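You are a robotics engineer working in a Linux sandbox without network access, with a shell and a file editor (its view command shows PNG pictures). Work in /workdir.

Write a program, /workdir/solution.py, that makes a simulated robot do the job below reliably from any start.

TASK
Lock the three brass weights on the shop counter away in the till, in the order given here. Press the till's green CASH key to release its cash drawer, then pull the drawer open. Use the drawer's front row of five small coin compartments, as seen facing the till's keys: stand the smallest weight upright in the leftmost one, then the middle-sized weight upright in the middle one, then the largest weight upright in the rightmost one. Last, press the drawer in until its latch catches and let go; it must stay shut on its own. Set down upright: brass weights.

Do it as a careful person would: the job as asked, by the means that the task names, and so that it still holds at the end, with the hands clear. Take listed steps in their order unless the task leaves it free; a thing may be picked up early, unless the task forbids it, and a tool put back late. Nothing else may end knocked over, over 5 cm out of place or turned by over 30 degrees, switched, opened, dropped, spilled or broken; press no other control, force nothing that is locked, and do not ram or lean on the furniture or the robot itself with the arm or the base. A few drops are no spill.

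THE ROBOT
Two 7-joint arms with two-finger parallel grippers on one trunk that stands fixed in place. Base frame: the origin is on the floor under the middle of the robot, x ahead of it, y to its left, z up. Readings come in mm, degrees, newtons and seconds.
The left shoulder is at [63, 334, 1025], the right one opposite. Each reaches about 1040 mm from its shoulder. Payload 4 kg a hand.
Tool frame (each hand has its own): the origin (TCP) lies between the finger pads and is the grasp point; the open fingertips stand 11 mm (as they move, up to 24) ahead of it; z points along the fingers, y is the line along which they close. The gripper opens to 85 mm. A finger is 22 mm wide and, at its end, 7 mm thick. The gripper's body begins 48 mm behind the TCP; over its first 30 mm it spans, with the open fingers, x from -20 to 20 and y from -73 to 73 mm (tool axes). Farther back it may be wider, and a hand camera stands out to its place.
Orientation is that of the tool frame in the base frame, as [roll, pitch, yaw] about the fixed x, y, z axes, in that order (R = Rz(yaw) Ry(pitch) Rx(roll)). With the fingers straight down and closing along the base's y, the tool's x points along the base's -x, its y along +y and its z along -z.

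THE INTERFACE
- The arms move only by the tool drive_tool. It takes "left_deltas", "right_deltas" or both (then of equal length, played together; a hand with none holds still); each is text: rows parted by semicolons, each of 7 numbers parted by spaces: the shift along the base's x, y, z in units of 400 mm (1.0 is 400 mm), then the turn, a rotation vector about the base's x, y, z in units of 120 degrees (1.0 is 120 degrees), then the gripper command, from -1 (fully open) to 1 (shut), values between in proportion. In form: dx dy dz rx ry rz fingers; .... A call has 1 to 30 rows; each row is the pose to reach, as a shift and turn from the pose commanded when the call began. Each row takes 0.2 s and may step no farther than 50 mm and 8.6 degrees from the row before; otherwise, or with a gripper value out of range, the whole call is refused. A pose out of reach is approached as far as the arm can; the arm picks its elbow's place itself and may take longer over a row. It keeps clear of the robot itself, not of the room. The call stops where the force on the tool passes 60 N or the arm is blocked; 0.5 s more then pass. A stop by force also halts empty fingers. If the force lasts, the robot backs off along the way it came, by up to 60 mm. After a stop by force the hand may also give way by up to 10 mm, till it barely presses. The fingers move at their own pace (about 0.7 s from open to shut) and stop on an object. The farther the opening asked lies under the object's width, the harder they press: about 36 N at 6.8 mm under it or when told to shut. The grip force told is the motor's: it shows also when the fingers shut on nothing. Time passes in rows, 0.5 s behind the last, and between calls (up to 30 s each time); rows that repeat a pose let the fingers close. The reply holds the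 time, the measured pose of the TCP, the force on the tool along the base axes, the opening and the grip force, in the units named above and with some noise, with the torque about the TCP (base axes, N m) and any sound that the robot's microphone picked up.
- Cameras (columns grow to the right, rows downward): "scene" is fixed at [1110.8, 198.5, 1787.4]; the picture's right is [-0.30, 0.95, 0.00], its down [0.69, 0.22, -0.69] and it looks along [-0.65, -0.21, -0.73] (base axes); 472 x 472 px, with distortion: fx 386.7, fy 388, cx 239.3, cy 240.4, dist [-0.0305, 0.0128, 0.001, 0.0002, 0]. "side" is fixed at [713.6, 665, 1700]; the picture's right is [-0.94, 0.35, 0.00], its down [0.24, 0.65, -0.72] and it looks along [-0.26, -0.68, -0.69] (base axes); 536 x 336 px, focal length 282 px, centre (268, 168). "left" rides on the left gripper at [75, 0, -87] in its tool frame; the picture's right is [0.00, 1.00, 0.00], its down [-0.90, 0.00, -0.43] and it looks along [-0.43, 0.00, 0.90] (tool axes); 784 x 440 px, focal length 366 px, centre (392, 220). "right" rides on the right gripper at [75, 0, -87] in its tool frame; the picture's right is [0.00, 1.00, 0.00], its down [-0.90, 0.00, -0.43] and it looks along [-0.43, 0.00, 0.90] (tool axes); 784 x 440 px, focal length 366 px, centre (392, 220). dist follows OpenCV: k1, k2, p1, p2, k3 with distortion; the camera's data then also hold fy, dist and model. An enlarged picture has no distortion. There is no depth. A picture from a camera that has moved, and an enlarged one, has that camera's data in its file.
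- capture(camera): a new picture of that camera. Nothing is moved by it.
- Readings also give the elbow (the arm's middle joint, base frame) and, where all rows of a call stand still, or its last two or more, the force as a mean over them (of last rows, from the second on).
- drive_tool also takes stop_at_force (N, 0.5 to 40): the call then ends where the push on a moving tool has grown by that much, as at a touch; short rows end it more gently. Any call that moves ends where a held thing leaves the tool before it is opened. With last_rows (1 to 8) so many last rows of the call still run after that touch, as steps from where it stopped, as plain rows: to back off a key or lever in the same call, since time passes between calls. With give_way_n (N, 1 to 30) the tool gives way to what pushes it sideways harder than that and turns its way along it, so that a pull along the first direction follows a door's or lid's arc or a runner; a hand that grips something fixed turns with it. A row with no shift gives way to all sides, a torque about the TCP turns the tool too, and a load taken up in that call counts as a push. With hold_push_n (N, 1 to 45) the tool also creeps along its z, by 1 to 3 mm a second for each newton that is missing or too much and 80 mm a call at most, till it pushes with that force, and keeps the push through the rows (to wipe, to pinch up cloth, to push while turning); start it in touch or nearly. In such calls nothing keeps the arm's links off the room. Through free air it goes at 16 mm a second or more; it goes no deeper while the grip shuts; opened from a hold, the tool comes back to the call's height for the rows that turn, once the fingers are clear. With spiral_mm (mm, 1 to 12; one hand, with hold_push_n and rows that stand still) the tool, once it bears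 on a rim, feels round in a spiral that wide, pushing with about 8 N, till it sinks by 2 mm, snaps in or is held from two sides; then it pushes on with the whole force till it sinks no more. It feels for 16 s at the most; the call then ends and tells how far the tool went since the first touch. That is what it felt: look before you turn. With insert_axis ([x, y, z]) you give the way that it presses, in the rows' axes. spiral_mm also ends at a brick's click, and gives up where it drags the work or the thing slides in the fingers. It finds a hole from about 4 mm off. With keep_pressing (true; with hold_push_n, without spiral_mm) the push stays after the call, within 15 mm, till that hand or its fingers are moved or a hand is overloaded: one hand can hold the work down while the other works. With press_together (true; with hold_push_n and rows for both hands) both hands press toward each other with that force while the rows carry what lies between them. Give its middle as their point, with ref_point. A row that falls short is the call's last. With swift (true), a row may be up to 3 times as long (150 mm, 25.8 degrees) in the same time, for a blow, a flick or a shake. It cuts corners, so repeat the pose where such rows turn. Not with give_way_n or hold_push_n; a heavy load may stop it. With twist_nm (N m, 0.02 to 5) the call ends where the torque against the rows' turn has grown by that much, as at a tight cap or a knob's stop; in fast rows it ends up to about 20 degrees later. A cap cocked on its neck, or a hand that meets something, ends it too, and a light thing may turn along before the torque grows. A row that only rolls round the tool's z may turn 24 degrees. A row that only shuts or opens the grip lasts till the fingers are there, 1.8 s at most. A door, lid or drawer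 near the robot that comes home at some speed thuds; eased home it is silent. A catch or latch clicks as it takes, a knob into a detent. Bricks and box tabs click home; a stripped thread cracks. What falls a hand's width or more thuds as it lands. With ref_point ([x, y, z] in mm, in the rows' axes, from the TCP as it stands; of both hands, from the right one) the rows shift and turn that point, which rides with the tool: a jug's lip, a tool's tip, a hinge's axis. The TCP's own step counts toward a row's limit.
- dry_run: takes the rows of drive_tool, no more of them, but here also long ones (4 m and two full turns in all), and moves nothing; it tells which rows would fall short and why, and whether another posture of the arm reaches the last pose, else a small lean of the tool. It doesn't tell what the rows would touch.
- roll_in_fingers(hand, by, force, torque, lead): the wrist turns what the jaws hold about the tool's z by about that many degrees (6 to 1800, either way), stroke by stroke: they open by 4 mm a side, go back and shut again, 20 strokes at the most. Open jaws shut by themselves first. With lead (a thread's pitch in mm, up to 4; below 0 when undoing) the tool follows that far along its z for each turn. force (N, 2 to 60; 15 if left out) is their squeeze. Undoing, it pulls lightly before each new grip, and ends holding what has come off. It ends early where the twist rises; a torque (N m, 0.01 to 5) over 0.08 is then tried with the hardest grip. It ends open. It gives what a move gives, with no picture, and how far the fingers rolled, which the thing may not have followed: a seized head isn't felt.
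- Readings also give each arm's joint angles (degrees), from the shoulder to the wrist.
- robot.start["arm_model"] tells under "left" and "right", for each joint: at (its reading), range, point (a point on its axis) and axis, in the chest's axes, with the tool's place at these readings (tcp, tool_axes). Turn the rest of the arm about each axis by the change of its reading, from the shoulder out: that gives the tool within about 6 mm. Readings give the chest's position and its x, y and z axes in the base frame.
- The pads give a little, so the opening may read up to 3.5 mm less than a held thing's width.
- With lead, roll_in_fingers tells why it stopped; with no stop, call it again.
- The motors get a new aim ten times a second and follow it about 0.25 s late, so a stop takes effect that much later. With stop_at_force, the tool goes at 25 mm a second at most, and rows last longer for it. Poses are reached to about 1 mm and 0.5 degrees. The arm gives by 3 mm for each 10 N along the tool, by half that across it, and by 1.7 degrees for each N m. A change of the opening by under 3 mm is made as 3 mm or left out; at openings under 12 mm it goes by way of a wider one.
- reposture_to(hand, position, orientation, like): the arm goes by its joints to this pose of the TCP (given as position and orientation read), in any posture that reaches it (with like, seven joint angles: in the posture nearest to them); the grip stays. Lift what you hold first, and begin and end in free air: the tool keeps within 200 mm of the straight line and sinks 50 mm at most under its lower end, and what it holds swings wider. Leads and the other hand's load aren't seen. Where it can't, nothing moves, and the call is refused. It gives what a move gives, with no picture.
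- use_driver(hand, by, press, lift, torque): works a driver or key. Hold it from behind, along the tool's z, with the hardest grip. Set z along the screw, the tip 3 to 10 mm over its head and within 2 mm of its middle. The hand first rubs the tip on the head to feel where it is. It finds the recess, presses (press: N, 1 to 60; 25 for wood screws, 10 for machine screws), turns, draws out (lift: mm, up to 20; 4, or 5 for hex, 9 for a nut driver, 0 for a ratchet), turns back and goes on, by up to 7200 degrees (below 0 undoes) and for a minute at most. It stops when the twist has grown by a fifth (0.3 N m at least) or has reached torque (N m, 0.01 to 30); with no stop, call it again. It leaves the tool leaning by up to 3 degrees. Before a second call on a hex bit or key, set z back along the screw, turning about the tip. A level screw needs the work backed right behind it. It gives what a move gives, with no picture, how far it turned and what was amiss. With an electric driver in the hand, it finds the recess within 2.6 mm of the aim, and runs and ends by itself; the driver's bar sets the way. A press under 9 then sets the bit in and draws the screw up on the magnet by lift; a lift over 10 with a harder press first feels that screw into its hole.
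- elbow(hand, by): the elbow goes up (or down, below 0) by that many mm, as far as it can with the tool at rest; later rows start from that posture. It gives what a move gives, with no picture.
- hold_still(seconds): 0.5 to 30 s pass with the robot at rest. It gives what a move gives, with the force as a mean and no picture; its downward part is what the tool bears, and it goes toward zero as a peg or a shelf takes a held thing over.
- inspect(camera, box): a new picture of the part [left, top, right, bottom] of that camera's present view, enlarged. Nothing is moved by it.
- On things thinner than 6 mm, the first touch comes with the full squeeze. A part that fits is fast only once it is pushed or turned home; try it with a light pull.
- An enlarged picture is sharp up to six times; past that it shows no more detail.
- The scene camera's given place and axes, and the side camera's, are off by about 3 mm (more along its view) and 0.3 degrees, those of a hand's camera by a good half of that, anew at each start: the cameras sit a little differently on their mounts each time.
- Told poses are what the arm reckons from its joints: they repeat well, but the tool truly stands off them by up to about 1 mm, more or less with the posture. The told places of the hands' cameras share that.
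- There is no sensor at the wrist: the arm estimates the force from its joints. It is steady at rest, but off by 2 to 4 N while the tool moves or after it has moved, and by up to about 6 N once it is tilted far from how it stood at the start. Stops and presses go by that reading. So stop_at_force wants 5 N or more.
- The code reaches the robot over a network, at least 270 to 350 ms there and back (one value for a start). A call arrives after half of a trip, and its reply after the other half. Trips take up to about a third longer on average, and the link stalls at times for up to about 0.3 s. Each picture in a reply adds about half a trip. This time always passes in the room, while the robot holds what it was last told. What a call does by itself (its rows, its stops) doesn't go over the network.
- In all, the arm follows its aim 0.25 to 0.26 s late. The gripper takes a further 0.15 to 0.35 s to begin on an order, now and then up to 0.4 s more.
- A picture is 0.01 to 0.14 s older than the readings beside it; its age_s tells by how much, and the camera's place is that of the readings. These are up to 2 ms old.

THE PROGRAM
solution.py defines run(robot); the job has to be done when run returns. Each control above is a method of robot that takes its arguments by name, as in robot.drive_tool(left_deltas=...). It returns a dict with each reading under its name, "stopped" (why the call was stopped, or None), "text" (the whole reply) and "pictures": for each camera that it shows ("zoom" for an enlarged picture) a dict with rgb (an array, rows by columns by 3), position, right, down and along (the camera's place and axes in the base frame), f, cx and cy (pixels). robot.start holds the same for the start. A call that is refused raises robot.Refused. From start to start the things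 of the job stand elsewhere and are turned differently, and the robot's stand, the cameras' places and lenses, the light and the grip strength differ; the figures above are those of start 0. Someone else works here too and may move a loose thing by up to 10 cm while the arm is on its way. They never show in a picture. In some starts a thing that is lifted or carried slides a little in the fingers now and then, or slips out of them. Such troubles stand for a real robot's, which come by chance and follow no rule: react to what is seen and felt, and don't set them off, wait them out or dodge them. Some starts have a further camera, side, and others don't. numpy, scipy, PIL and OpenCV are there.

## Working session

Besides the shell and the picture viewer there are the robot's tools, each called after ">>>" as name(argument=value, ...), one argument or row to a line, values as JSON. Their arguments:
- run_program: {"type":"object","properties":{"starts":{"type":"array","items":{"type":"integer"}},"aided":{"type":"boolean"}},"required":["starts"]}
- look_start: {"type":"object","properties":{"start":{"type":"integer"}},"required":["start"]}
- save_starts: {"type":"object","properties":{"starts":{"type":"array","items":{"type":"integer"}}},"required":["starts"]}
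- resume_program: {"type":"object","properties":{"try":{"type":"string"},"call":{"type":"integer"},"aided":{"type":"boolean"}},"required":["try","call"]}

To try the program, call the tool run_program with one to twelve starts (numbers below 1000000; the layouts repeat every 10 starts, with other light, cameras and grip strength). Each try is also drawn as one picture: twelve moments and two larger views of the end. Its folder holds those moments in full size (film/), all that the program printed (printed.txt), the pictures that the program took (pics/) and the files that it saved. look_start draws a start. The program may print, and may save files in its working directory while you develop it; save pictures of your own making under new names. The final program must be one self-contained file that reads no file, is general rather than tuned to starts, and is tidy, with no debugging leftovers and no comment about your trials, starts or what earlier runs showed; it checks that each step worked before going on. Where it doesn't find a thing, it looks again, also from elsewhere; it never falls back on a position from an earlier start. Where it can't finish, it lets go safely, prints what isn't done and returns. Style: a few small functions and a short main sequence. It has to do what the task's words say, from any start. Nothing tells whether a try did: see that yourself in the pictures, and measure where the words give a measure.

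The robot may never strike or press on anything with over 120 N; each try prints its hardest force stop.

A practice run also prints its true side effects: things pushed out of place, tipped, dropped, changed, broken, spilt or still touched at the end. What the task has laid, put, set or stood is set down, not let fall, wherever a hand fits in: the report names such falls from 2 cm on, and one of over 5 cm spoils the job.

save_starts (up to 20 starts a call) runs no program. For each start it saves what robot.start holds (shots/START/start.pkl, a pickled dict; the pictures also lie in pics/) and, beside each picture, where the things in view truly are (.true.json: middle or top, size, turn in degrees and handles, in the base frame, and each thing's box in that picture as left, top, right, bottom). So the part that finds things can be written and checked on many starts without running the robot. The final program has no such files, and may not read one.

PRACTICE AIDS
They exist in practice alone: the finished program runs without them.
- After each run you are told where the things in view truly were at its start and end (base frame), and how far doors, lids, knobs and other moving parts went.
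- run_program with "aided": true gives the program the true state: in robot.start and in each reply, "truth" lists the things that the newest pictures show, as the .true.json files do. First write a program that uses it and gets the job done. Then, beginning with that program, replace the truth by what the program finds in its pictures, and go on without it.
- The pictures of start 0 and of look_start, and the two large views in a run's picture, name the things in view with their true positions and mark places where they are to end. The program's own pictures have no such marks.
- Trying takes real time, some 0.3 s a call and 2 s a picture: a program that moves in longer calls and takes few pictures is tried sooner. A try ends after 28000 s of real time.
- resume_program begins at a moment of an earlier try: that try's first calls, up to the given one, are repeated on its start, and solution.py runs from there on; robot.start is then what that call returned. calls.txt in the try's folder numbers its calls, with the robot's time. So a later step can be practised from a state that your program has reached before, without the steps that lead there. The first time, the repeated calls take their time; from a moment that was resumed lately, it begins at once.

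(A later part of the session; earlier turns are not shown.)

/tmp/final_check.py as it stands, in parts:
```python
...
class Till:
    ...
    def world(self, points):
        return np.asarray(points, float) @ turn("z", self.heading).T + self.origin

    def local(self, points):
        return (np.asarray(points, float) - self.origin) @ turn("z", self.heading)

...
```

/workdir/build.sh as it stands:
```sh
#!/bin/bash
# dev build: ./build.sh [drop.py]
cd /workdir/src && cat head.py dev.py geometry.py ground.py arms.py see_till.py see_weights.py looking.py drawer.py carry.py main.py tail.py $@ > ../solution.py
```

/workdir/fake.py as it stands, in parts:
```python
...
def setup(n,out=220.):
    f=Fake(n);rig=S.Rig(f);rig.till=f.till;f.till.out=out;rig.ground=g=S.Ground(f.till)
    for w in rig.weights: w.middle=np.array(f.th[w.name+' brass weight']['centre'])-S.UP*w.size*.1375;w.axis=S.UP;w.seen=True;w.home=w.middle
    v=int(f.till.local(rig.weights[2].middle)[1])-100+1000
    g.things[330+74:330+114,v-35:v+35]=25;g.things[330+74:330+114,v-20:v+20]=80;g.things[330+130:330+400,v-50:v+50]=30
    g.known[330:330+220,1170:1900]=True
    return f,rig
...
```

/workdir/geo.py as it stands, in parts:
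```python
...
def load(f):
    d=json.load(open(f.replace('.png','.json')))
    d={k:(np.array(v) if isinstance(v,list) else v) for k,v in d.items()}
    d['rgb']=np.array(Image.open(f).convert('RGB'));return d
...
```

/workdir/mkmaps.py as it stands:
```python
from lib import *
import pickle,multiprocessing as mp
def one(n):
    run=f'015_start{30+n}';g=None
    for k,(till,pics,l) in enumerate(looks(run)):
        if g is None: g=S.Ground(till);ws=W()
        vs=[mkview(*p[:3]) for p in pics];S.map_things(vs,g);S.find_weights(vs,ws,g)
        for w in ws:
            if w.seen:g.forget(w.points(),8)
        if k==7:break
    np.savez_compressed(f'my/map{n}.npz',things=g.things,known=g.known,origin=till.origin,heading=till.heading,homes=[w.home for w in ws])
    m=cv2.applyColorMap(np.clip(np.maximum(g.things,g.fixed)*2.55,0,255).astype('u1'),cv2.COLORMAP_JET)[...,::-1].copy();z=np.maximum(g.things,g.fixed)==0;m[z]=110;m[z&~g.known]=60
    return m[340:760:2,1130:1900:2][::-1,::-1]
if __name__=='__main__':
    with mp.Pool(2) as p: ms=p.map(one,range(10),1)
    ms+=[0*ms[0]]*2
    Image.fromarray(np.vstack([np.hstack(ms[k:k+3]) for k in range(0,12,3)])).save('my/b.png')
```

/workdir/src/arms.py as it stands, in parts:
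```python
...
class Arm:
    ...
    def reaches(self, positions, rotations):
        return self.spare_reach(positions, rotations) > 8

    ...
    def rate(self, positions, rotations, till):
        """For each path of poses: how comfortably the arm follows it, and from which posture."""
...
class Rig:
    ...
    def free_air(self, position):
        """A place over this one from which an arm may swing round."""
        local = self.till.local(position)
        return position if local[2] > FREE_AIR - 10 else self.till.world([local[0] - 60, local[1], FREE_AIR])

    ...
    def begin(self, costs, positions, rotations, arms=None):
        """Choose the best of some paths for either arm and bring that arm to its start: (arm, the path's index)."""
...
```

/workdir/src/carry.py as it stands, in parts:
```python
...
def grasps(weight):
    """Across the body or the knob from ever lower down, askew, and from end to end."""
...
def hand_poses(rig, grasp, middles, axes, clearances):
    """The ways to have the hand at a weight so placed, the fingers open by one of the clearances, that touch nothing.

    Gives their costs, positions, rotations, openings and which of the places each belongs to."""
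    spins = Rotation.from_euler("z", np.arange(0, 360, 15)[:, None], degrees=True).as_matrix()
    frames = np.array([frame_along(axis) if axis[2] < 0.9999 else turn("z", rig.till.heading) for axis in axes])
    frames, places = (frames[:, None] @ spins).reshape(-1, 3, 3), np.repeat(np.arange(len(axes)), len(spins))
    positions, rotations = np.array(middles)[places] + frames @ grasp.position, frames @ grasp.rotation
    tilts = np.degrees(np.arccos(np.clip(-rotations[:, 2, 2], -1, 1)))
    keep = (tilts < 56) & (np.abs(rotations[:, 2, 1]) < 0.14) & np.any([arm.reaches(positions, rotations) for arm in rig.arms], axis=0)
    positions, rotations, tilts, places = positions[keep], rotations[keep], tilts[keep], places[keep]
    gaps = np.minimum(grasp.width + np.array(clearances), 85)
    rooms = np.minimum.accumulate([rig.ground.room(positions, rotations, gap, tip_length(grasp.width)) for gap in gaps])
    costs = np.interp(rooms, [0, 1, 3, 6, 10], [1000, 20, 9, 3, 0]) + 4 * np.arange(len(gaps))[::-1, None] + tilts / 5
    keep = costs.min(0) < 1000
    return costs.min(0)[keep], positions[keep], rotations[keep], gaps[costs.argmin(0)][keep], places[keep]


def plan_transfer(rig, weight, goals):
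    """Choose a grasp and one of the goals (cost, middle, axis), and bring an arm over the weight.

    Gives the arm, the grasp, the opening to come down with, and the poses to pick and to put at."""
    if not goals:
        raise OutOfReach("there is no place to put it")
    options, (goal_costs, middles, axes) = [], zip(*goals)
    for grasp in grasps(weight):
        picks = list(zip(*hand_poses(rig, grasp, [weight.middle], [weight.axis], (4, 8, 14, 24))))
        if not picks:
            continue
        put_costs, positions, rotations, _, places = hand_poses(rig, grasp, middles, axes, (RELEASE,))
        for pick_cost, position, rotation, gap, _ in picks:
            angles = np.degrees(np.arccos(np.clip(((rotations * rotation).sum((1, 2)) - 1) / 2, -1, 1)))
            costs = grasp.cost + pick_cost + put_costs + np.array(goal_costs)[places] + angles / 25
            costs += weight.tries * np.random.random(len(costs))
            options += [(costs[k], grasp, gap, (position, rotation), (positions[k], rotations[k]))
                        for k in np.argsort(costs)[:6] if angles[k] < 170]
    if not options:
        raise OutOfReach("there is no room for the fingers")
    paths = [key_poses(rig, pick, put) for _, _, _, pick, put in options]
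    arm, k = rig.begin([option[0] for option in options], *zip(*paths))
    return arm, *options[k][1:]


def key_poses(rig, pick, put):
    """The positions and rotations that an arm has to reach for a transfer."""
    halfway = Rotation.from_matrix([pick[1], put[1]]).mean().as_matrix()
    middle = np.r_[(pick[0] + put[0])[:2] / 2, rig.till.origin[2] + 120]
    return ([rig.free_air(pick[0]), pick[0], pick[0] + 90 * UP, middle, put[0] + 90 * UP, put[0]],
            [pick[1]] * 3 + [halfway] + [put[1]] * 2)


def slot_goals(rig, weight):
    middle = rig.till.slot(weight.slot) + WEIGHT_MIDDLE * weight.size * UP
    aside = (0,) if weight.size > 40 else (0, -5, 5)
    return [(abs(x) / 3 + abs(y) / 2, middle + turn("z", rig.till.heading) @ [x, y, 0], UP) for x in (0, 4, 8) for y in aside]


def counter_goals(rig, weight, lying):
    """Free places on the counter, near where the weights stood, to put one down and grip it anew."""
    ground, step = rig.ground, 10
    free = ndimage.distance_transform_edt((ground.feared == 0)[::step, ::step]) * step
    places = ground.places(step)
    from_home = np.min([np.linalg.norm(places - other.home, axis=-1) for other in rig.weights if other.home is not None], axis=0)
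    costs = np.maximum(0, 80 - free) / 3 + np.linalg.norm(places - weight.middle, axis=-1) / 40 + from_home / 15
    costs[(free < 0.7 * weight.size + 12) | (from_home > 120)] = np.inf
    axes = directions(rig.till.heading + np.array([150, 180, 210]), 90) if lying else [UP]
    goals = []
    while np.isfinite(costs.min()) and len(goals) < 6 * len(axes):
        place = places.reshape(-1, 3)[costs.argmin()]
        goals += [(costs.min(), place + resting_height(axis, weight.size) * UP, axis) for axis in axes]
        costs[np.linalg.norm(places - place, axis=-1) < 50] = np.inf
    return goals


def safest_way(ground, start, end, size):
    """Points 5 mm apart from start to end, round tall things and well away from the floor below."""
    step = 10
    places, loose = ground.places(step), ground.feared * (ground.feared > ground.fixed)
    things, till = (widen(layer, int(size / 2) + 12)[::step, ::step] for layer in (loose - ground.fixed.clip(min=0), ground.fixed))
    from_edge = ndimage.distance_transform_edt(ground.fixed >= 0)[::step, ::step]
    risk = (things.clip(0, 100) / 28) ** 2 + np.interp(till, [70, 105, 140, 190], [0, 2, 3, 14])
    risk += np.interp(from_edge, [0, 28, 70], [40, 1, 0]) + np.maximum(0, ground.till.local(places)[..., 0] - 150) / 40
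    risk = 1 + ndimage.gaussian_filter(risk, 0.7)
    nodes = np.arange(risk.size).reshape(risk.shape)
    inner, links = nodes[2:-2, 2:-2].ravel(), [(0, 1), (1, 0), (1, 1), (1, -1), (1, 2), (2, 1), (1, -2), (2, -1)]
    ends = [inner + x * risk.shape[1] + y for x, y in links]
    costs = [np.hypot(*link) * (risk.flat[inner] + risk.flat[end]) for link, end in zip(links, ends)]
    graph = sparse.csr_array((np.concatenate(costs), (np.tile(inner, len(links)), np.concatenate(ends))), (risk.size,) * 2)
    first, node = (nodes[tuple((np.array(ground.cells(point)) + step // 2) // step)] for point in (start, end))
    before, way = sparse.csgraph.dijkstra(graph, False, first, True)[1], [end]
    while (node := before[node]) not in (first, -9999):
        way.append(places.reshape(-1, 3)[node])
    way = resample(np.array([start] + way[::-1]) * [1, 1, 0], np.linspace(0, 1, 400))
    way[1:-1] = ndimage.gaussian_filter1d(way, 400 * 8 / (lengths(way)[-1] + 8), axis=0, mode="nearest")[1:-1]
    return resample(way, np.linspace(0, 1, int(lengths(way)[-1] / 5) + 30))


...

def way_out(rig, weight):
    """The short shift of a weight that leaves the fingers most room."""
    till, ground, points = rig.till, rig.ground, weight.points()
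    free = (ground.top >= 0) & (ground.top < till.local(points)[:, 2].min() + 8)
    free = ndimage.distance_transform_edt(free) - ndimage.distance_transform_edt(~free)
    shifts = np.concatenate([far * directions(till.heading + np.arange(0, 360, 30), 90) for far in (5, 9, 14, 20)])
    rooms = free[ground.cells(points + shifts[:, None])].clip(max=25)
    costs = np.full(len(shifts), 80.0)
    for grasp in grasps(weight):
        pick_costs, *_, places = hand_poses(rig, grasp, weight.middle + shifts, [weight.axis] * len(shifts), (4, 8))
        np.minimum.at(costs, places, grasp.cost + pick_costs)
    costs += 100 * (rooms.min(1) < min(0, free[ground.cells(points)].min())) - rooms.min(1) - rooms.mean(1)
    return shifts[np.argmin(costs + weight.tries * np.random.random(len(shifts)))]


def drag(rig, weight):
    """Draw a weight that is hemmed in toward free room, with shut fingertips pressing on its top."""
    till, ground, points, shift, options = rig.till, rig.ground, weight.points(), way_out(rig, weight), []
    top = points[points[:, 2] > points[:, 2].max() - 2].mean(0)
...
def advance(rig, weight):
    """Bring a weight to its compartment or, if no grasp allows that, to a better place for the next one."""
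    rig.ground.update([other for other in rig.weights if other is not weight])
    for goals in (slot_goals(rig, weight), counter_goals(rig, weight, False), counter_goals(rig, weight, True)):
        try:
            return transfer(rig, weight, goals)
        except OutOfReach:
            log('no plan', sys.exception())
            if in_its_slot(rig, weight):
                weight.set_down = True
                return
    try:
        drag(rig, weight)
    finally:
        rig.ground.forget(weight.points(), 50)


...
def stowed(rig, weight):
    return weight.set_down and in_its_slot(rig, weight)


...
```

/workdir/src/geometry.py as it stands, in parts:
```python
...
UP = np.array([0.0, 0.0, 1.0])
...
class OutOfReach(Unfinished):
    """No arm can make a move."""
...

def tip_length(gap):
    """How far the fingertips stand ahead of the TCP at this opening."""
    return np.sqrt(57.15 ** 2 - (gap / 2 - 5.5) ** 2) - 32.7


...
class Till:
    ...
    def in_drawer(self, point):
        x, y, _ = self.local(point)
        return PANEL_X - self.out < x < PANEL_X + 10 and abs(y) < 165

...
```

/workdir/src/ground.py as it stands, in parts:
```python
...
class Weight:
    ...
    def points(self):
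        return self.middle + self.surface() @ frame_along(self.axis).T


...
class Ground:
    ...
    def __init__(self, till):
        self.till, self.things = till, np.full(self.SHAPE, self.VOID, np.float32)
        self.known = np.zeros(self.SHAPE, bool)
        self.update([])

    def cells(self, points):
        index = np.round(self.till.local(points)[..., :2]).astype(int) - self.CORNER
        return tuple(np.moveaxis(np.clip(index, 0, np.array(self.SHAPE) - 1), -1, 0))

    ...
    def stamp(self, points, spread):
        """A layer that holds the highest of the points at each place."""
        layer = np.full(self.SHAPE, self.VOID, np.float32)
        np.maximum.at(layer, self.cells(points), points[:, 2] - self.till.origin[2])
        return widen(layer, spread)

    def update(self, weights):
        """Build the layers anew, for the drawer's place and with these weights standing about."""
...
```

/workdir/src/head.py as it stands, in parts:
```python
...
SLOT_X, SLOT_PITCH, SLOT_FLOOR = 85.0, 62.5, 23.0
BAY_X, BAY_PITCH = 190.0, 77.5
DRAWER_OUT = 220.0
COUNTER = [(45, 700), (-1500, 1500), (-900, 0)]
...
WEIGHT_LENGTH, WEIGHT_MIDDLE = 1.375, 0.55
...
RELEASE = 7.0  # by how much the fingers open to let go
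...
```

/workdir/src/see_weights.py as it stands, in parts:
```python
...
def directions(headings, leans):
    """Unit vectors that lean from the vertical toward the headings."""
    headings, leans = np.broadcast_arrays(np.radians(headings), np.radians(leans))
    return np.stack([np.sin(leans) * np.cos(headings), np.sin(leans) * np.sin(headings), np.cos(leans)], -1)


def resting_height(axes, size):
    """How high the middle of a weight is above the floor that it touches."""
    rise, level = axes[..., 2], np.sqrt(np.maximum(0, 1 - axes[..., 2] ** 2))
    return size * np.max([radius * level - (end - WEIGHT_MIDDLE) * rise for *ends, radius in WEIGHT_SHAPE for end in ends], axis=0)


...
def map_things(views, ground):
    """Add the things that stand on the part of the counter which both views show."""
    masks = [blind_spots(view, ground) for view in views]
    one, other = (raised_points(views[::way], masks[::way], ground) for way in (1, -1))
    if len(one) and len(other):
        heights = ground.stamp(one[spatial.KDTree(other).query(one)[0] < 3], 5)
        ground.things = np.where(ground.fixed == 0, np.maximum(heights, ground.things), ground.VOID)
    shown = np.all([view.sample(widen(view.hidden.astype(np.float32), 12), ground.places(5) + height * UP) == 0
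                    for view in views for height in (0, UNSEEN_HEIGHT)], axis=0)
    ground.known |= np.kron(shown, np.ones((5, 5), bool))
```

View /workdir/my/b.png

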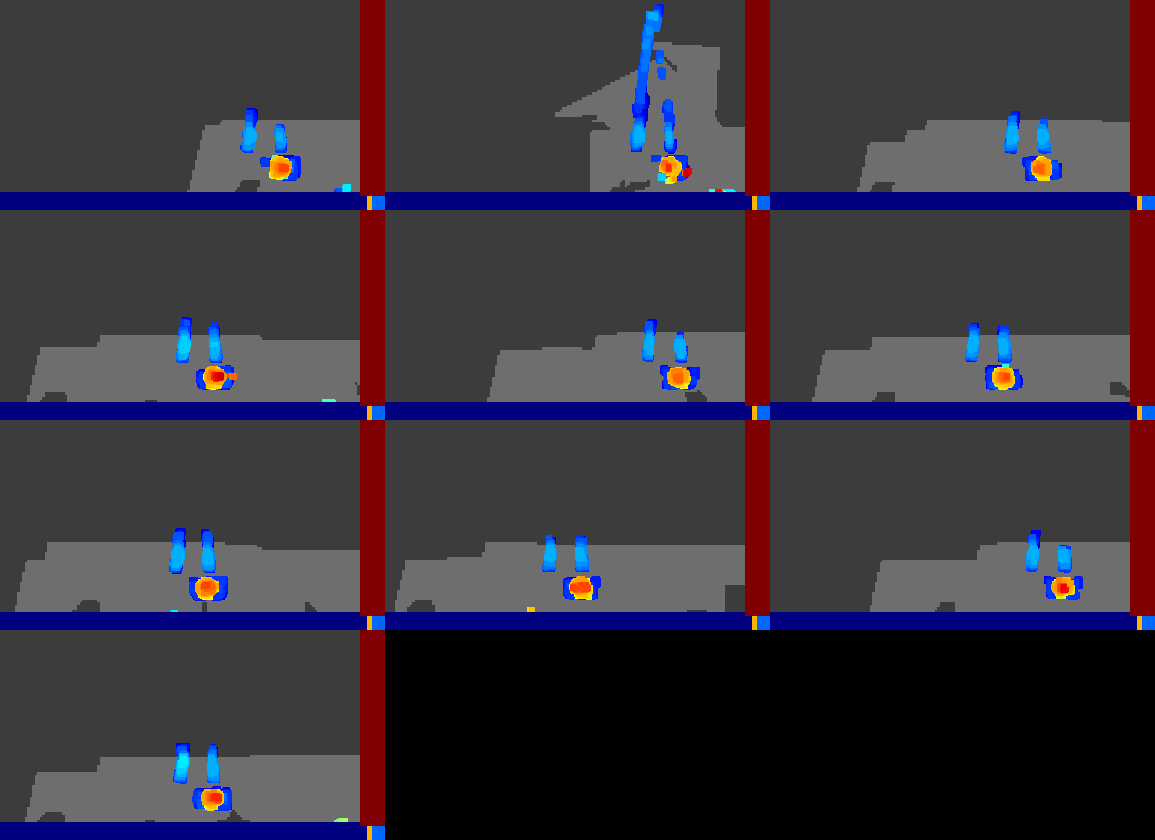

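```bash
cd /workdir; export OMP_NUM_THREADS=1 OPENBLAS_NUM_THREADS=1; python - <<'E'
def sub(f,a,b):
    s=open('src/'+f).read(); assert s.count(a)==1,(f,a,s.count(a)); open('src/'+f,'w').write(s.replace(a,b))
sub('see_weights.py','''        heights = ground.stamp(one[spatial.KDTree(other).query(one)[0] < 3], 5)
''','''        agreed = (spatial.KDTree(other).query(one)[0] < 3) & (ground.till.local(one)[:, 0] > COUNTER[0][0] + 14)
        heights = ground.stamp(one[agreed], 5)
''')
E
./build.sh; timeout 570 python mkmaps.py
cat > t_rec.py <<'E'
"""offline recovery: ideal physics, real planner"""
from fake import *
import multiprocessing as mp,collections
S.log=lambda *a:None
def case(seed):
    r=np.random.default_rng(seed);n=seed%10;wi=int(r.integers(3))
    f,rig=setup(n);m=np.load(f'my/map{n}.npz');T=rig.till;g=rig.ground
    g.things,g.known=m['things'].copy(),m['known'].copy()
    for w in rig.weights[:wi]: w.middle=S.slot_goals(rig,w)[0][1]
    w=rig.weights[wi];g.update([o for o in rig.weights if o is not w])
    zone=ZONES[seed//10%len(ZONES)];lean=0 if zone.endswith('0') else 90;v0=T.local(w.home)[1]
    while True:
        w.axis=S.directions(r.uniform(0,360),lean)
        if zone.startswith('top'): c=[r.uniform(65,210),r.uniform(190,v0+50) if r.random()<.6 else r.uniform(190,260)];z=0
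        elif zone.startswith('coin'): c=[r.uniform(-179,-92),r.choice([125,62.5,0,-62.5,-125][:2*wi+2])+r.uniform(-30,30)];z=23
        else: c=[r.uniform(-88,37),r.choice([-39,39,116,39,116][0 if wi==2 else 1:])+r.uniform(-38,38)];z=23
        w.middle=T.world([*c,z+S.resting_height(w.axis,w.size)])
        def ok():
            P=w.points();return (g.top[g.cells(P)]<np.maximum(z+.1,T.local(P)[:,2]-w.size*.5)).all() and (g.top[g.cells(P)]>=0).all() and g.top[g.cells(dense(w))].max()<=z
        if ok():break
    if z and r.random()<.5:
        d=S.directions(r.uniform(0,360),90)
        while ok(): w.middle=w.middle+d*.5
        w.middle=w.middle-d*.5
    return f,rig,w,zone
def dense(w):
    P=w.points();return np.concatenate([P+a*(P[::-1]-P) for a in (.1,.2,.3,.4,.5)])
def desc(rig,w): return (rig.till.local(w.middle).round().astype(int)[:2].tolist(),'up' if w.axis[2]>.9 else round(np.degrees(np.arctan2(w.axis[1],w.axis[0]))-rig.till.heading)%360)
def one(seed):
    f,rig,w,zone=case(seed);trace=[desc(rig,w)];t=time.time()
    def transfer(rig,w,goals):
        arm,grasp,gap,pick,put=S.plan_transfer(rig,w,goals)
        w.middle=put[0]-put[1]@(grasp.position@grasp.rotation);w.axis=(put[1]@grasp.rotation.T)[:,2];w.set_down=True
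        trace.append(f"w{grasp.width/w.size:.1f}+{gap-grasp.width:.0f}{arm.hand[0]}")
    def drag(rig,w): w.middle=w.middle+S.way_out(rig,w);trace.append('DRAG')
    S.transfer,S.drag=transfer,drag
    for k in range(6):
        p=rig.till.local(w.middle);c=np.array(rig.ground.cells(w.middle));rig.ground.known[c[0]-70:c[0]+70,c[1]-200:c[1]+200]=True
        try: S.advance(rig,w)
        except S.Unfinished as e: trace.append(str(e))
        w.tries+=1;trace.append(desc(rig,w))
        if S.stowed(rig,w):break
    else: k=8
    return seed,w.name,zone,k+1,trace,round(time.time()-t)
ZONES=['top','top','coin','bay','top0','bay0']
if __name__=='__main__':
    seeds=eval(sys.argv[1]);D=collections.defaultdict(collections.Counter);T=0
    with mp.Pool(2) as p:
        for seed,name,zone,k,trace,t in p.imap_unordered(one,seeds):
            D[zone,name][k]+=1;T+=t
            if k>int(sys.argv[2]): print(seed,name,zone,k,*trace[:11],flush=True)
    for k in sorted(D): print(k,dict(sorted(D[k].items())))
    print('time',T)
E
timeout 570 python t_rec.py "range(60)" 3 2>&1 | cut -c1-260
```

```text
1 middle top 9 ([86, 212], 342) DRAG ([93, 224], 342) DRAG ([98, 224], 342) DRAG ([90, 228], 342) DRAG ([94, 226], 342) DRAG ([92, 230], 342)
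10 large top 9 ([165, 220], 49) w1.4+14l ([150, 240], 180) w1.4+24l ([150, 240], 180) w1.4+24l ([150, 240], 180) w1.4+24l ([150, 240], 180) w1.4+24l ([150, 240], 180)
11 small top 9 ([152, 203], 180) DRAG ([157, 211], 180) DRAG ([143, 211], 180) DRAG ([134, 211], 180) DRAG ([143, 211], 180) DRAG ([138, 211], 180)
13 large top 9 ([183, 223], 308) DRAG ([193, 241], 308) DRAG ([173, 241], 308) DRAG ([173, 246], 308) DRAG ([177, 243], 308) DRAG ([173, 246], 308)
21 small coin 4 ([-114, 72], 343) DRAG ([-132, 62], 343) w1.4+4l ([220, 280], 210) w1.0+24l ([160, 440], 'up') w1.0+8l ([-131, 125], 'up')
20 large coin 9 ([-146, -132], 359) DRAG ([-142, -124], 359) DRAG ([-147, -124], 359) DRAG ([-142, -124], 359) DRAG ([-147, -124], 359) DRAG ([-142, -124], 359)
23 small coin 4 ([-108, 133], 258) DRAG ([-128, 133], 258) w1.0+8l ([110, 360], 210) w1.0+24l ([110, 360], 'up') w1.0+24l ([-131, 125], 'up')
22 large coin 9 ([-121, 60], 198) DRAG ([-126, 62], 198) DRAG ([-131, 62], 198) DRAG ([-126, 62], 198) DRAG ([-131, 62], 198) DRAG ([-126, 62], 198)
26 large coin 9 ([-129, -61], 350) DRAG ([-143, -61], 350) DRAG ([-148, -59], 350) DRAG ([-143, -59], 350) DRAG ([-148, -59], 350) DRAG ([-143, -59], 350)
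27 small coin 9 ([-141, 53], 5) w0.6+4l ([110, 400], 150) w1.0+24l ([110, 400], 150) w1.0+24l ([110, 400], 150) w1.0+24l ([110, 400], 150) w1.0+24l ([110, 400], 150)
30 small bay 9 ([-12, 135], 276) DRAG ([-22, 117], 276) w1.0+8l ([70, 260], 210) w1.0+24l ([150, 280], 180) w1.0+14l ([150, 240], 150) w1.0+24l ([150, 240], 150)
31 middle bay 9 ([-4, 114], 24) DRAG ([-8, 116], 24) DRAG ([-22, 116], 24) DRAG ([-42, 116], 24) DRAG ([-33, 116], 24) DRAG ([-42, 116], 24)
32 large bay 9 ([-13, 32], 195) w1.0+4l ([120, 250], 210) w1.4+24l ([120, 250], 210) w1.4+24l ([120, 250], 210) w1.4+24l ([120, 250], 210) w1.4+24l ([120, 250], 210)
34 small bay 9 ([-74, 23], 269) DRAG ([-57, 33], 269) w1.0+14l ([100, 570], 210) w1.0+24l ([100, 570], 210) w1.0+24l ([100, 570], 210) w1.0+24l ([100, 570], 210)
('bay', 'large') {2: 2, 9: 1}
('bay', 'middle') {3: 1, 9: 1}
('bay', 'small') {3: 3, 9: 2}
('bay0', 'large') {1: 5}
('bay0', 'middle') {1: 3}
('bay0', 'small') {1: 2}
('coin', 'large') {3: 1, 9: 3}
('coin', 'middle') {2: 3}
('coin', 'small') {4: 2, 9: 1}
('top', 'large') {1: 4, 2: 3, 3: 3, 9: 2}
('top', 'middle') {1: 2, 2: 3, 9: 1}
('top', 'small') {3: 1, 9: 1}
('top0', 'large') {1: 2}
('top0', 'middle') {1: 4}
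('top0', 'small') {1: 4}
time 639
```

```bash
cd /workdir; export OMP_NUM_THREADS=1 OPENBLAS_NUM_THREADS=1; cat > t_dbg.py <<'E'
from t_rec import *
for spec in sys.argv[1:]:
    seed,u,v,h=map(int,spec.split(','));f,rig,w,zone=case(seed);T=rig.till
    w.axis=S.directions(T.heading+h,90);w.middle=T.world([u,v,(23 if u<40 else 0)+S.resting_height(w.axis,w.size)])
    print('==',spec,w.name,w.middle)
    for gr in S.grasps(w):
        c,P,R,gaps,_=S.hand_poses(rig,gr,[w.middle],[w.axis],(4,8,14,24))
        for k in range(len(c)):
            m=[a.rate(np.array([[rig.free_air(P[k]),P[k]]]),np.array([[R[k],R[k]]]),T)[0][0] for a in rig.arms]
            lean=np.degrees(np.arccos(-gr.rotation[2,2]))
            if lean<56 or u<40: print(f'w{gr.width/w.size:.2f} lean {lean:.0f} c {gr.cost:.0f}+{c[k]:.0f} gap+{gaps[k]-gr.width:.0f}',R[k][:,0],np.array(m))
    for ly in (0,1):print([(round(c),T.local(m).round()[:2].tolist()) for c,m,a in S.counter_goals(rig,w,ly)[::3 if ly else 1]])
E
python t_dbg.py 27,110,400,150 34,100,570,210 32,120,250,210 20,-142,-124,359 22,-126,62,198 26,-143,-61,350 2>&1 | cut -c1-170
```

```text
== 27,110,400,150 small [606.  230.  892.3]
[(5, [110.0, 400.0]), (9, [110.0, 350.0]), (13, [110.0, 300.0]), (17, [140.0, 440.0]), (20, [80.0, 440.0]), (23, [100.0, 760.0])]
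[(5, [110.0, 400.0]), (9, [110.0, 350.0]), (13, [110.0, 300.0]), (17, [140.0, 440.0]), (20, [80.0, 440.0]), (23, [100.0, 760.0])]
== 34,100,570,210 small [173.7 739.8 892.3]
w0.98 lean 48 c 14+25 gap+8 [-0.2 -0.7 -0.7] [-inf -inf]
w0.98 lean 48 c 11+25 gap+8 [-0.2 -0.7 -0.7] [-inf -inf]
w0.98 lean 48 c 8+21 gap+14 [-0.2 -0.7 -0.7] [-inf -inf]
w0.98 lean 48 c 12+21 gap+14 [-0.2 -0.7 -0.7] [-inf -inf]
w0.98 lean 48 c 14+21 gap+14 [-0.2 -0.7 -0.7] [-inf -inf]
w0.98 lean 48 c 14+25 gap+8 [0.2 0.7 0.7] [-inf -inf]
w0.98 lean 48 c 11+25 gap+8 [0.2 0.7 0.7] [-inf -inf]
w0.98 lean 48 c 8+21 gap+14 [0.2 0.7 0.7] [-inf -inf]
w0.98 lean 48 c 12+21 gap+14 [0.2 0.7 0.7] [-inf -inf]
w0.98 lean 48 c 14+21 gap+14 [0.2 0.7 0.7] [-inf -inf]
[(14, [100.0, 570.0]), (20, [120.0, 220.0]), (22, [140.0, 450.0]), (22, [80.0, 460.0]), (25, [150.0, 260.0]), (26, [70.0, 370.0])]
[(14, [100.0, 570.0]), (20, [120.0, 220.0]), (22, [140.0, 450.0]), (22, [80.0, 460.0]), (25, [150.0, 260.0]), (26, [70.0, 370.0])]
== 32,120,250,210 large [616.  80. 901.]
[(5, [120.0, 250.0]), (12, [110.0, 540.0]), (13, [110.0, 490.0]), (19, [100.0, 590.0]), (19, [90.0, 440.0])]
[(5, [120.0, 250.0]), (12, [110.0, 540.0]), (13, [110.0, 490.0]), (19, [100.0, 590.0]), (19, [90.0, 440.0])]
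== 20,-142,-124,359 large [ 404. -294.  924.]
w0.55 lean 90 c 40+17 gap+8 [ 1. -0.  0.] [-inf  22.]
w0.55 lean 90 c 40+17 gap+8 [-1.  0.  0.] [-inf -inf]
[(19, [120.0, 240.0]), (27, [100.0, 450.0])]
[(19, [120.0, 240.0]), (27, [100.0, 450.0])]
== 22,-126,62,198 large [ 370. -108.  924.]
[(12, [120.0, 250.0]), (18, [110.0, 540.0]), (20, [110.0, 490.0]), (24, [100.0, 590.0]), (25, [90.0, 440.0])]
[(12, [120.0, 250.0]), (18, [110.0, 540.0]), (20, [110.0, 490.0]), (24, [100.0, 590.0]), (25, [90.0, 440.0])]
== 26,-143,-61,350 large [ 453. -331.  924.]
w0.55 lean 90 c 40+32 gap+4 [ 1.  -0.2  0. ] [-inf 22.2]
w0.55 lean 90 c 40+32 gap+4 [-1.   0.2  0. ] [-inf -1.1]
[(20, [110.0, 380.0]), (22, [110.0, 330.0]), (24, [110.0, 650.0]), (28, [110.0, 280.0]), (29, [120.0, 700.0]), (29, [90.0, 590.0])]
[(20, [110.0, 380.0]), (22, [110.0, 330.0]), (24, [110.0, 650.0]), (28, [110.0, 280.0]), (29, [120.0, 700.0]), (29, [90.0, 590.0])]
```

```bash
cd /workdir; export OMP_NUM_THREADS=1 OPENBLAS_NUM_THREADS=1; cp -r src old/src_ctx4b; python - <<'E'
def sub(f,a,b):
    s=open('src/'+f).read(); assert s.count(a)==1,(f,a,s.count(a)); open('src/'+f,'w').write(s.replace(a,b))
def between(f,a,b,new):
    s=open('src/'+f).read(); i=s.index(a); j=s.index(b,i); open('src/'+f,'w').write(s[:i]+new+s[j:])
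sub('geometry.py','def tip_length(','''def angle_between(rotations, rotation):
    return np.degrees(np.arccos(np.clip(((rotations * rotation).sum((-2, -1)) - 1) / 2, -1, 1)))


def tip_length(''')
sub('ground.py',"        self.known = np.zeros(self.SHAPE, bool)\n","        self.known = np.zeros(self.SHAPE, bool)\n        self.snags = []  # poses at which a hand did not get on, though there seemed to be room\n")
sub('carry.py','''    keep = costs.min(0) < 1000
''','''    snags = sum((np.linalg.norm(positions - position, axis=1) < 10) & (angle_between(rotations, rotation) < 10)
                for position, rotation in rig.ground.snags)
    costs += np.interp(snags, [0, 1, 2], [0, 25, 1000])
    keep = costs.min(0) < 1000
''')
between('carry.py','def plan_transfer(','def key_poses(','''def grip_costs(rig, middles, axes, allowed):
    """For some poses of a weight: the least cost of an allowed grasp that has room there and that an arm reaches."""
    found = [[] for _ in middles]
    for grasp in allowed:
        for cost, position, rotation, _, place in zip(*hand_poses(rig, grasp, middles, axes, (4, 14))):
            found[place].append((grasp.cost + cost, place, position, rotation))
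    best = np.full(len(middles), 150.0)
    chosen = [entry for entries in found for entry in distinct(entries, lambda entry: 8 * entry[3])[:8]]
    if chosen:
        costs, places, positions, rotations = map(np.array, zip(*chosen))
        paths = np.array([[rig.free_air(position), position] for position in positions]), np.stack([rotations] * 2, 1)
        for arm in rig.arms:
            np.minimum.at(best, places, costs + (25 - arm.rate(*paths, rig.till)[0]) / 2)
    return best


def distinct(options, key):
    """The options by their cost, without those whose key rounds to that of a cheaper one."""
    kept = {}
    for option in sorted(options, key=lambda option: option[0]):
        kept.setdefault(np.round(key(option)).astype(int).tobytes(), option)
    return list(kept.values())


def plan_transfer(rig, weight, goals):
    """Choose a grasp and one of the goals (cost, middle, axis), and bring an arm over the weight.

    Gives the arm, the grasp, the opening to come down with, and the poses to pick and to put at."""
    options, (goal_costs, middles, axes) = [], zip(*goals)
    for grasp in grasps(weight):
        picks = list(zip(*hand_poses(rig, grasp, [weight.middle], [weight.axis], (4, 8, 14, 24))))
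        if not picks:
            continue
        put_costs, positions, rotations, _, places = hand_poses(rig, grasp, middles, axes, (RELEASE,))
        put_costs += np.array(goal_costs)[places] + weight.tries * np.random.random(len(places))
        for arm, (pick_cost, position, rotation, gap, _) in itertools.product(rig.arms, picks):
            angles = angle_between(rotations, rotation)
            costs = grasp.cost + pick_cost + put_costs + angles / 25
            fit = np.flatnonzero((angles < 170) & arm.reaches(position, rotation) & arm.reaches(positions + 90 * UP, rotations))
            options += [(costs[k], grasp, gap, (position, rotation), (positions[k], rotations[k])) for k in fit[np.argsort(costs[fit])[:16]]]
    options = distinct(options, lambda option: np.c_[8 * option[3][1], 8 * option[4][1], (option[4][0] - middles[0]) / 50])
    if not options:
        raise OutOfReach("there is no room for the fingers")
    arm, k = rig.begin([option[0] for option in options], *zip(*(key_poses(rig, *option[3:]) for option in options)))
    return arm, *options[k][1:]


''')
between('carry.py','def counter_goals(','def safest_way(','''def free_places(rig, weight):
    """Places to put a weight down and grip it anew: near where the weights stood, and in the drawer's note bays."""
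    till, ground, step = rig.till, rig.ground, 10
    free = ndimage.distance_transform_edt((ground.feared == 0)[::step, ::step]) * step
    places = ground.places(step)
    from_home = np.min([np.linalg.norm(places - other.home, axis=-1) for other in rig.weights], axis=0)
    costs = np.maximum(0, 80 - free) / 3 + np.linalg.norm(places - weight.middle, axis=-1) / 40 + from_home / 15
    costs[(free < 0.7 * weight.size + 12) | (from_home > 150)] = np.inf
    for _ in range(8):
        if np.isfinite(costs.min()):
            place = places.reshape(-1, 3)[costs.argmin()]
            yield costs.min(), place
            costs[np.linalg.norm(places - place, axis=-1) < 45] = np.inf
    for bay in (-1.5, -0.5, 0.5, 1.5):
        yield 25.0, till.world([BAY_X - till.out, bay * BAY_PITCH, SLOT_FLOOR])


def standing_goals(rig, weight):
    goals = [(cost, place + WEIGHT_MIDDLE * weight.size * UP, UP) for cost, place in free_places(rig, weight)]
    return [goal for goal in goals if is_a_change(weight, *goal[1:])]


def lying_goals(rig, weight):
    """Ways to lay a weight down; those from which it can be stood up next are the cheap ones."""
    goals = [(cost, place + resting_height(axis, weight.size) * UP, axis) for cost, place in free_places(rig, weight)
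             for axis in directions(rig.till.heading + 180 + np.array([-1, -0.5, 0, 0.5, 1]) * (15 if rig.till.in_drawer(place) else 60), 90)]
    costs, middles, axes = zip(*(goal for goal in goals if is_a_change(weight, *goal[1:])))
    raising = [grasp for grasp in grasps(weight) if 0.6 < -grasp.rotation[2, 2] < 0.8 and grasp.cost < 10]
    return list(zip(costs + grip_costs(rig, middles, axes, raising), middles, axes))


def is_a_change(weight, middle, axis):
    return np.linalg.norm(middle - weight.middle) > 40 or axis @ weight.axis < 0.93


''')
between('carry.py','def way_out(','def drag(','''def way_out(rig, weight):
    """A short shift of a weight toward the nearest place where it can be gripped well."""
    till, ground, points = rig.till, rig.ground, weight.points()
    free = (ground.top >= 0) & (ground.top < till.local(points)[:, 2].min() + 8)
    free = ndimage.distance_transform_edt(free) - ndimage.distance_transform_edt(~free)
    shifts = np.array([4, 8, 14, 22, 32, 45, 60])[:, None, None] * directions(till.heading + np.arange(0, 360, 30), 90)
    rooms = free[ground.cells(points + shifts[:, :, None])].min(2)
    passable = np.minimum.accumulate(rooms) >= min(0, free[ground.cells(points)].min())
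    shifts, rooms = shifts[passable], rooms[passable]
    if not passable.any():
        raise OutOfReach("it is wedged in")
    far = np.linalg.norm(shifts, axis=1)
    costs = grip_costs(rig, weight.middle + shifts, [weight.axis] * len(shifts), grasps(weight)) + far / 4 - rooms.clip(max=25)
    k = np.argmin(costs + weight.tries * np.random.random(len(shifts)))
    return shifts[k] * min(1, 22 / far[k])


''')
sub('carry.py','''    for goals in (slot_goals(rig, weight), counter_goals(rig, weight, False), counter_goals(rig, weight, True)):
        try:
            return transfer(rig, weight, goals)''','''    for goals in (slot_goals, standing_goals, lying_goals):
        try:
            return transfer(rig, weight, goals(rig, weight))''')
sub('head.py',"BAY_X, BAY_PITCH = 190.0, 77.5","BAY_X, BAY_PITCH = 185.0, 77.5")
E
grep -n BAY_X src/*.py; ./build.sh; sed -i 's/f,rig=setup(n);m=/f,rig=setup(n,OUT);m=/; s/^S.log=lambda \*a:None/S.log=lambda *a:None\nimport os;OUT=float(os.environ.get("OUT",220))/; s/c=\[r.uniform(-179,-92),/c=[r.uniform(-179,-92)+220-OUT,/; s/c=\[r.uniform(-88,37),/c=[r.uniform(132-OUT,37),/' t_rec.py; timeout 575 python t_rec.py "range(40)" 3 2>&1 | cut -c1-260
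```

```text
src/carry.py:138:        yield 25.0, till.world([BAY_X - till.out, bay * BAY_PITCH, SLOT_FLOOR])
src/head.py:21:BAY_X, BAY_PITCH = 185.0, 77.5
1 middle top 9 ([86, 212], 342) DRAG ([93, 224], 342) DRAG ([91, 227], 342) DRAG ([89, 231], 342) DRAG ([92, 229], 342) DRAG ([89, 231], 342)
11 small top 5 ([152, 203], 180) DRAG ([152, 225], 180) DRAG ([152, 247], 180) w1.0+14l ([230, 280], 180) w1.0+24l ([220, 250], 'up') w1.0+24l ([-131, 120], 'up')
20 large coin 4 ([-146, -132], 359) DRAG ([-142, -125], 359) w0.6+8r ([-35, -39], 165) w1.0+4l ([100, 450], 150) w1.0+24l ([-135, -125], 'up')
21 small coin 4 ([-114, 72], 343) DRAG ([-133, 61], 343) w1.4+8l ([220, 440], 120) w1.0+24l ([210, 530], 'up') w1.0+24l ([-127, 125], 'up')
22 large coin 9 ([-121, 60], 198) DRAG ([-125, 62], 198) DRAG ([-129, 62], 198) DRAG ([-133, 62], 198) DRAG ([-137, 62], 198) DRAG ([-133, 60], 198)
23 small coin 4 ([-108, 133], 258) DRAG ([-127, 122], 258) w1.0+8l ([110, 360], 240) w1.0+24l ([110, 310], 'up') w1.0+24l ([-131, 125], 'up')
26 large coin 4 ([-129, -61], 350) DRAG ([-143, -61], 350) w0.6+4r ([-35, 39], 187) w1.0+4l ([110, 380], 'up') w1.0+24r ([-135, -125], 'up')
34 small bay 4 ([-74, 23], 269) DRAG ([-55, 34], 269) w1.0+14l ([100, 570], 150) w1.0+24l ([100, 570], 'up') w1.0+24l ([-131, 125], 'up')
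('bay', 'large') {2: 3}
('bay', 'middle') {3: 2}
('bay', 'small') {3: 4, 4: 1}
('coin', 'large') {3: 1, 4: 2, 9: 1}
('coin', 'middle') {2: 3}
('coin', 'small') {3: 1, 4: 2}
('top', 'large') {1: 4, 2: 8}
('top', 'middle') {1: 2, 2: 3, 9: 1}
('top', 'small') {3: 1, 5: 1}
time 390
```

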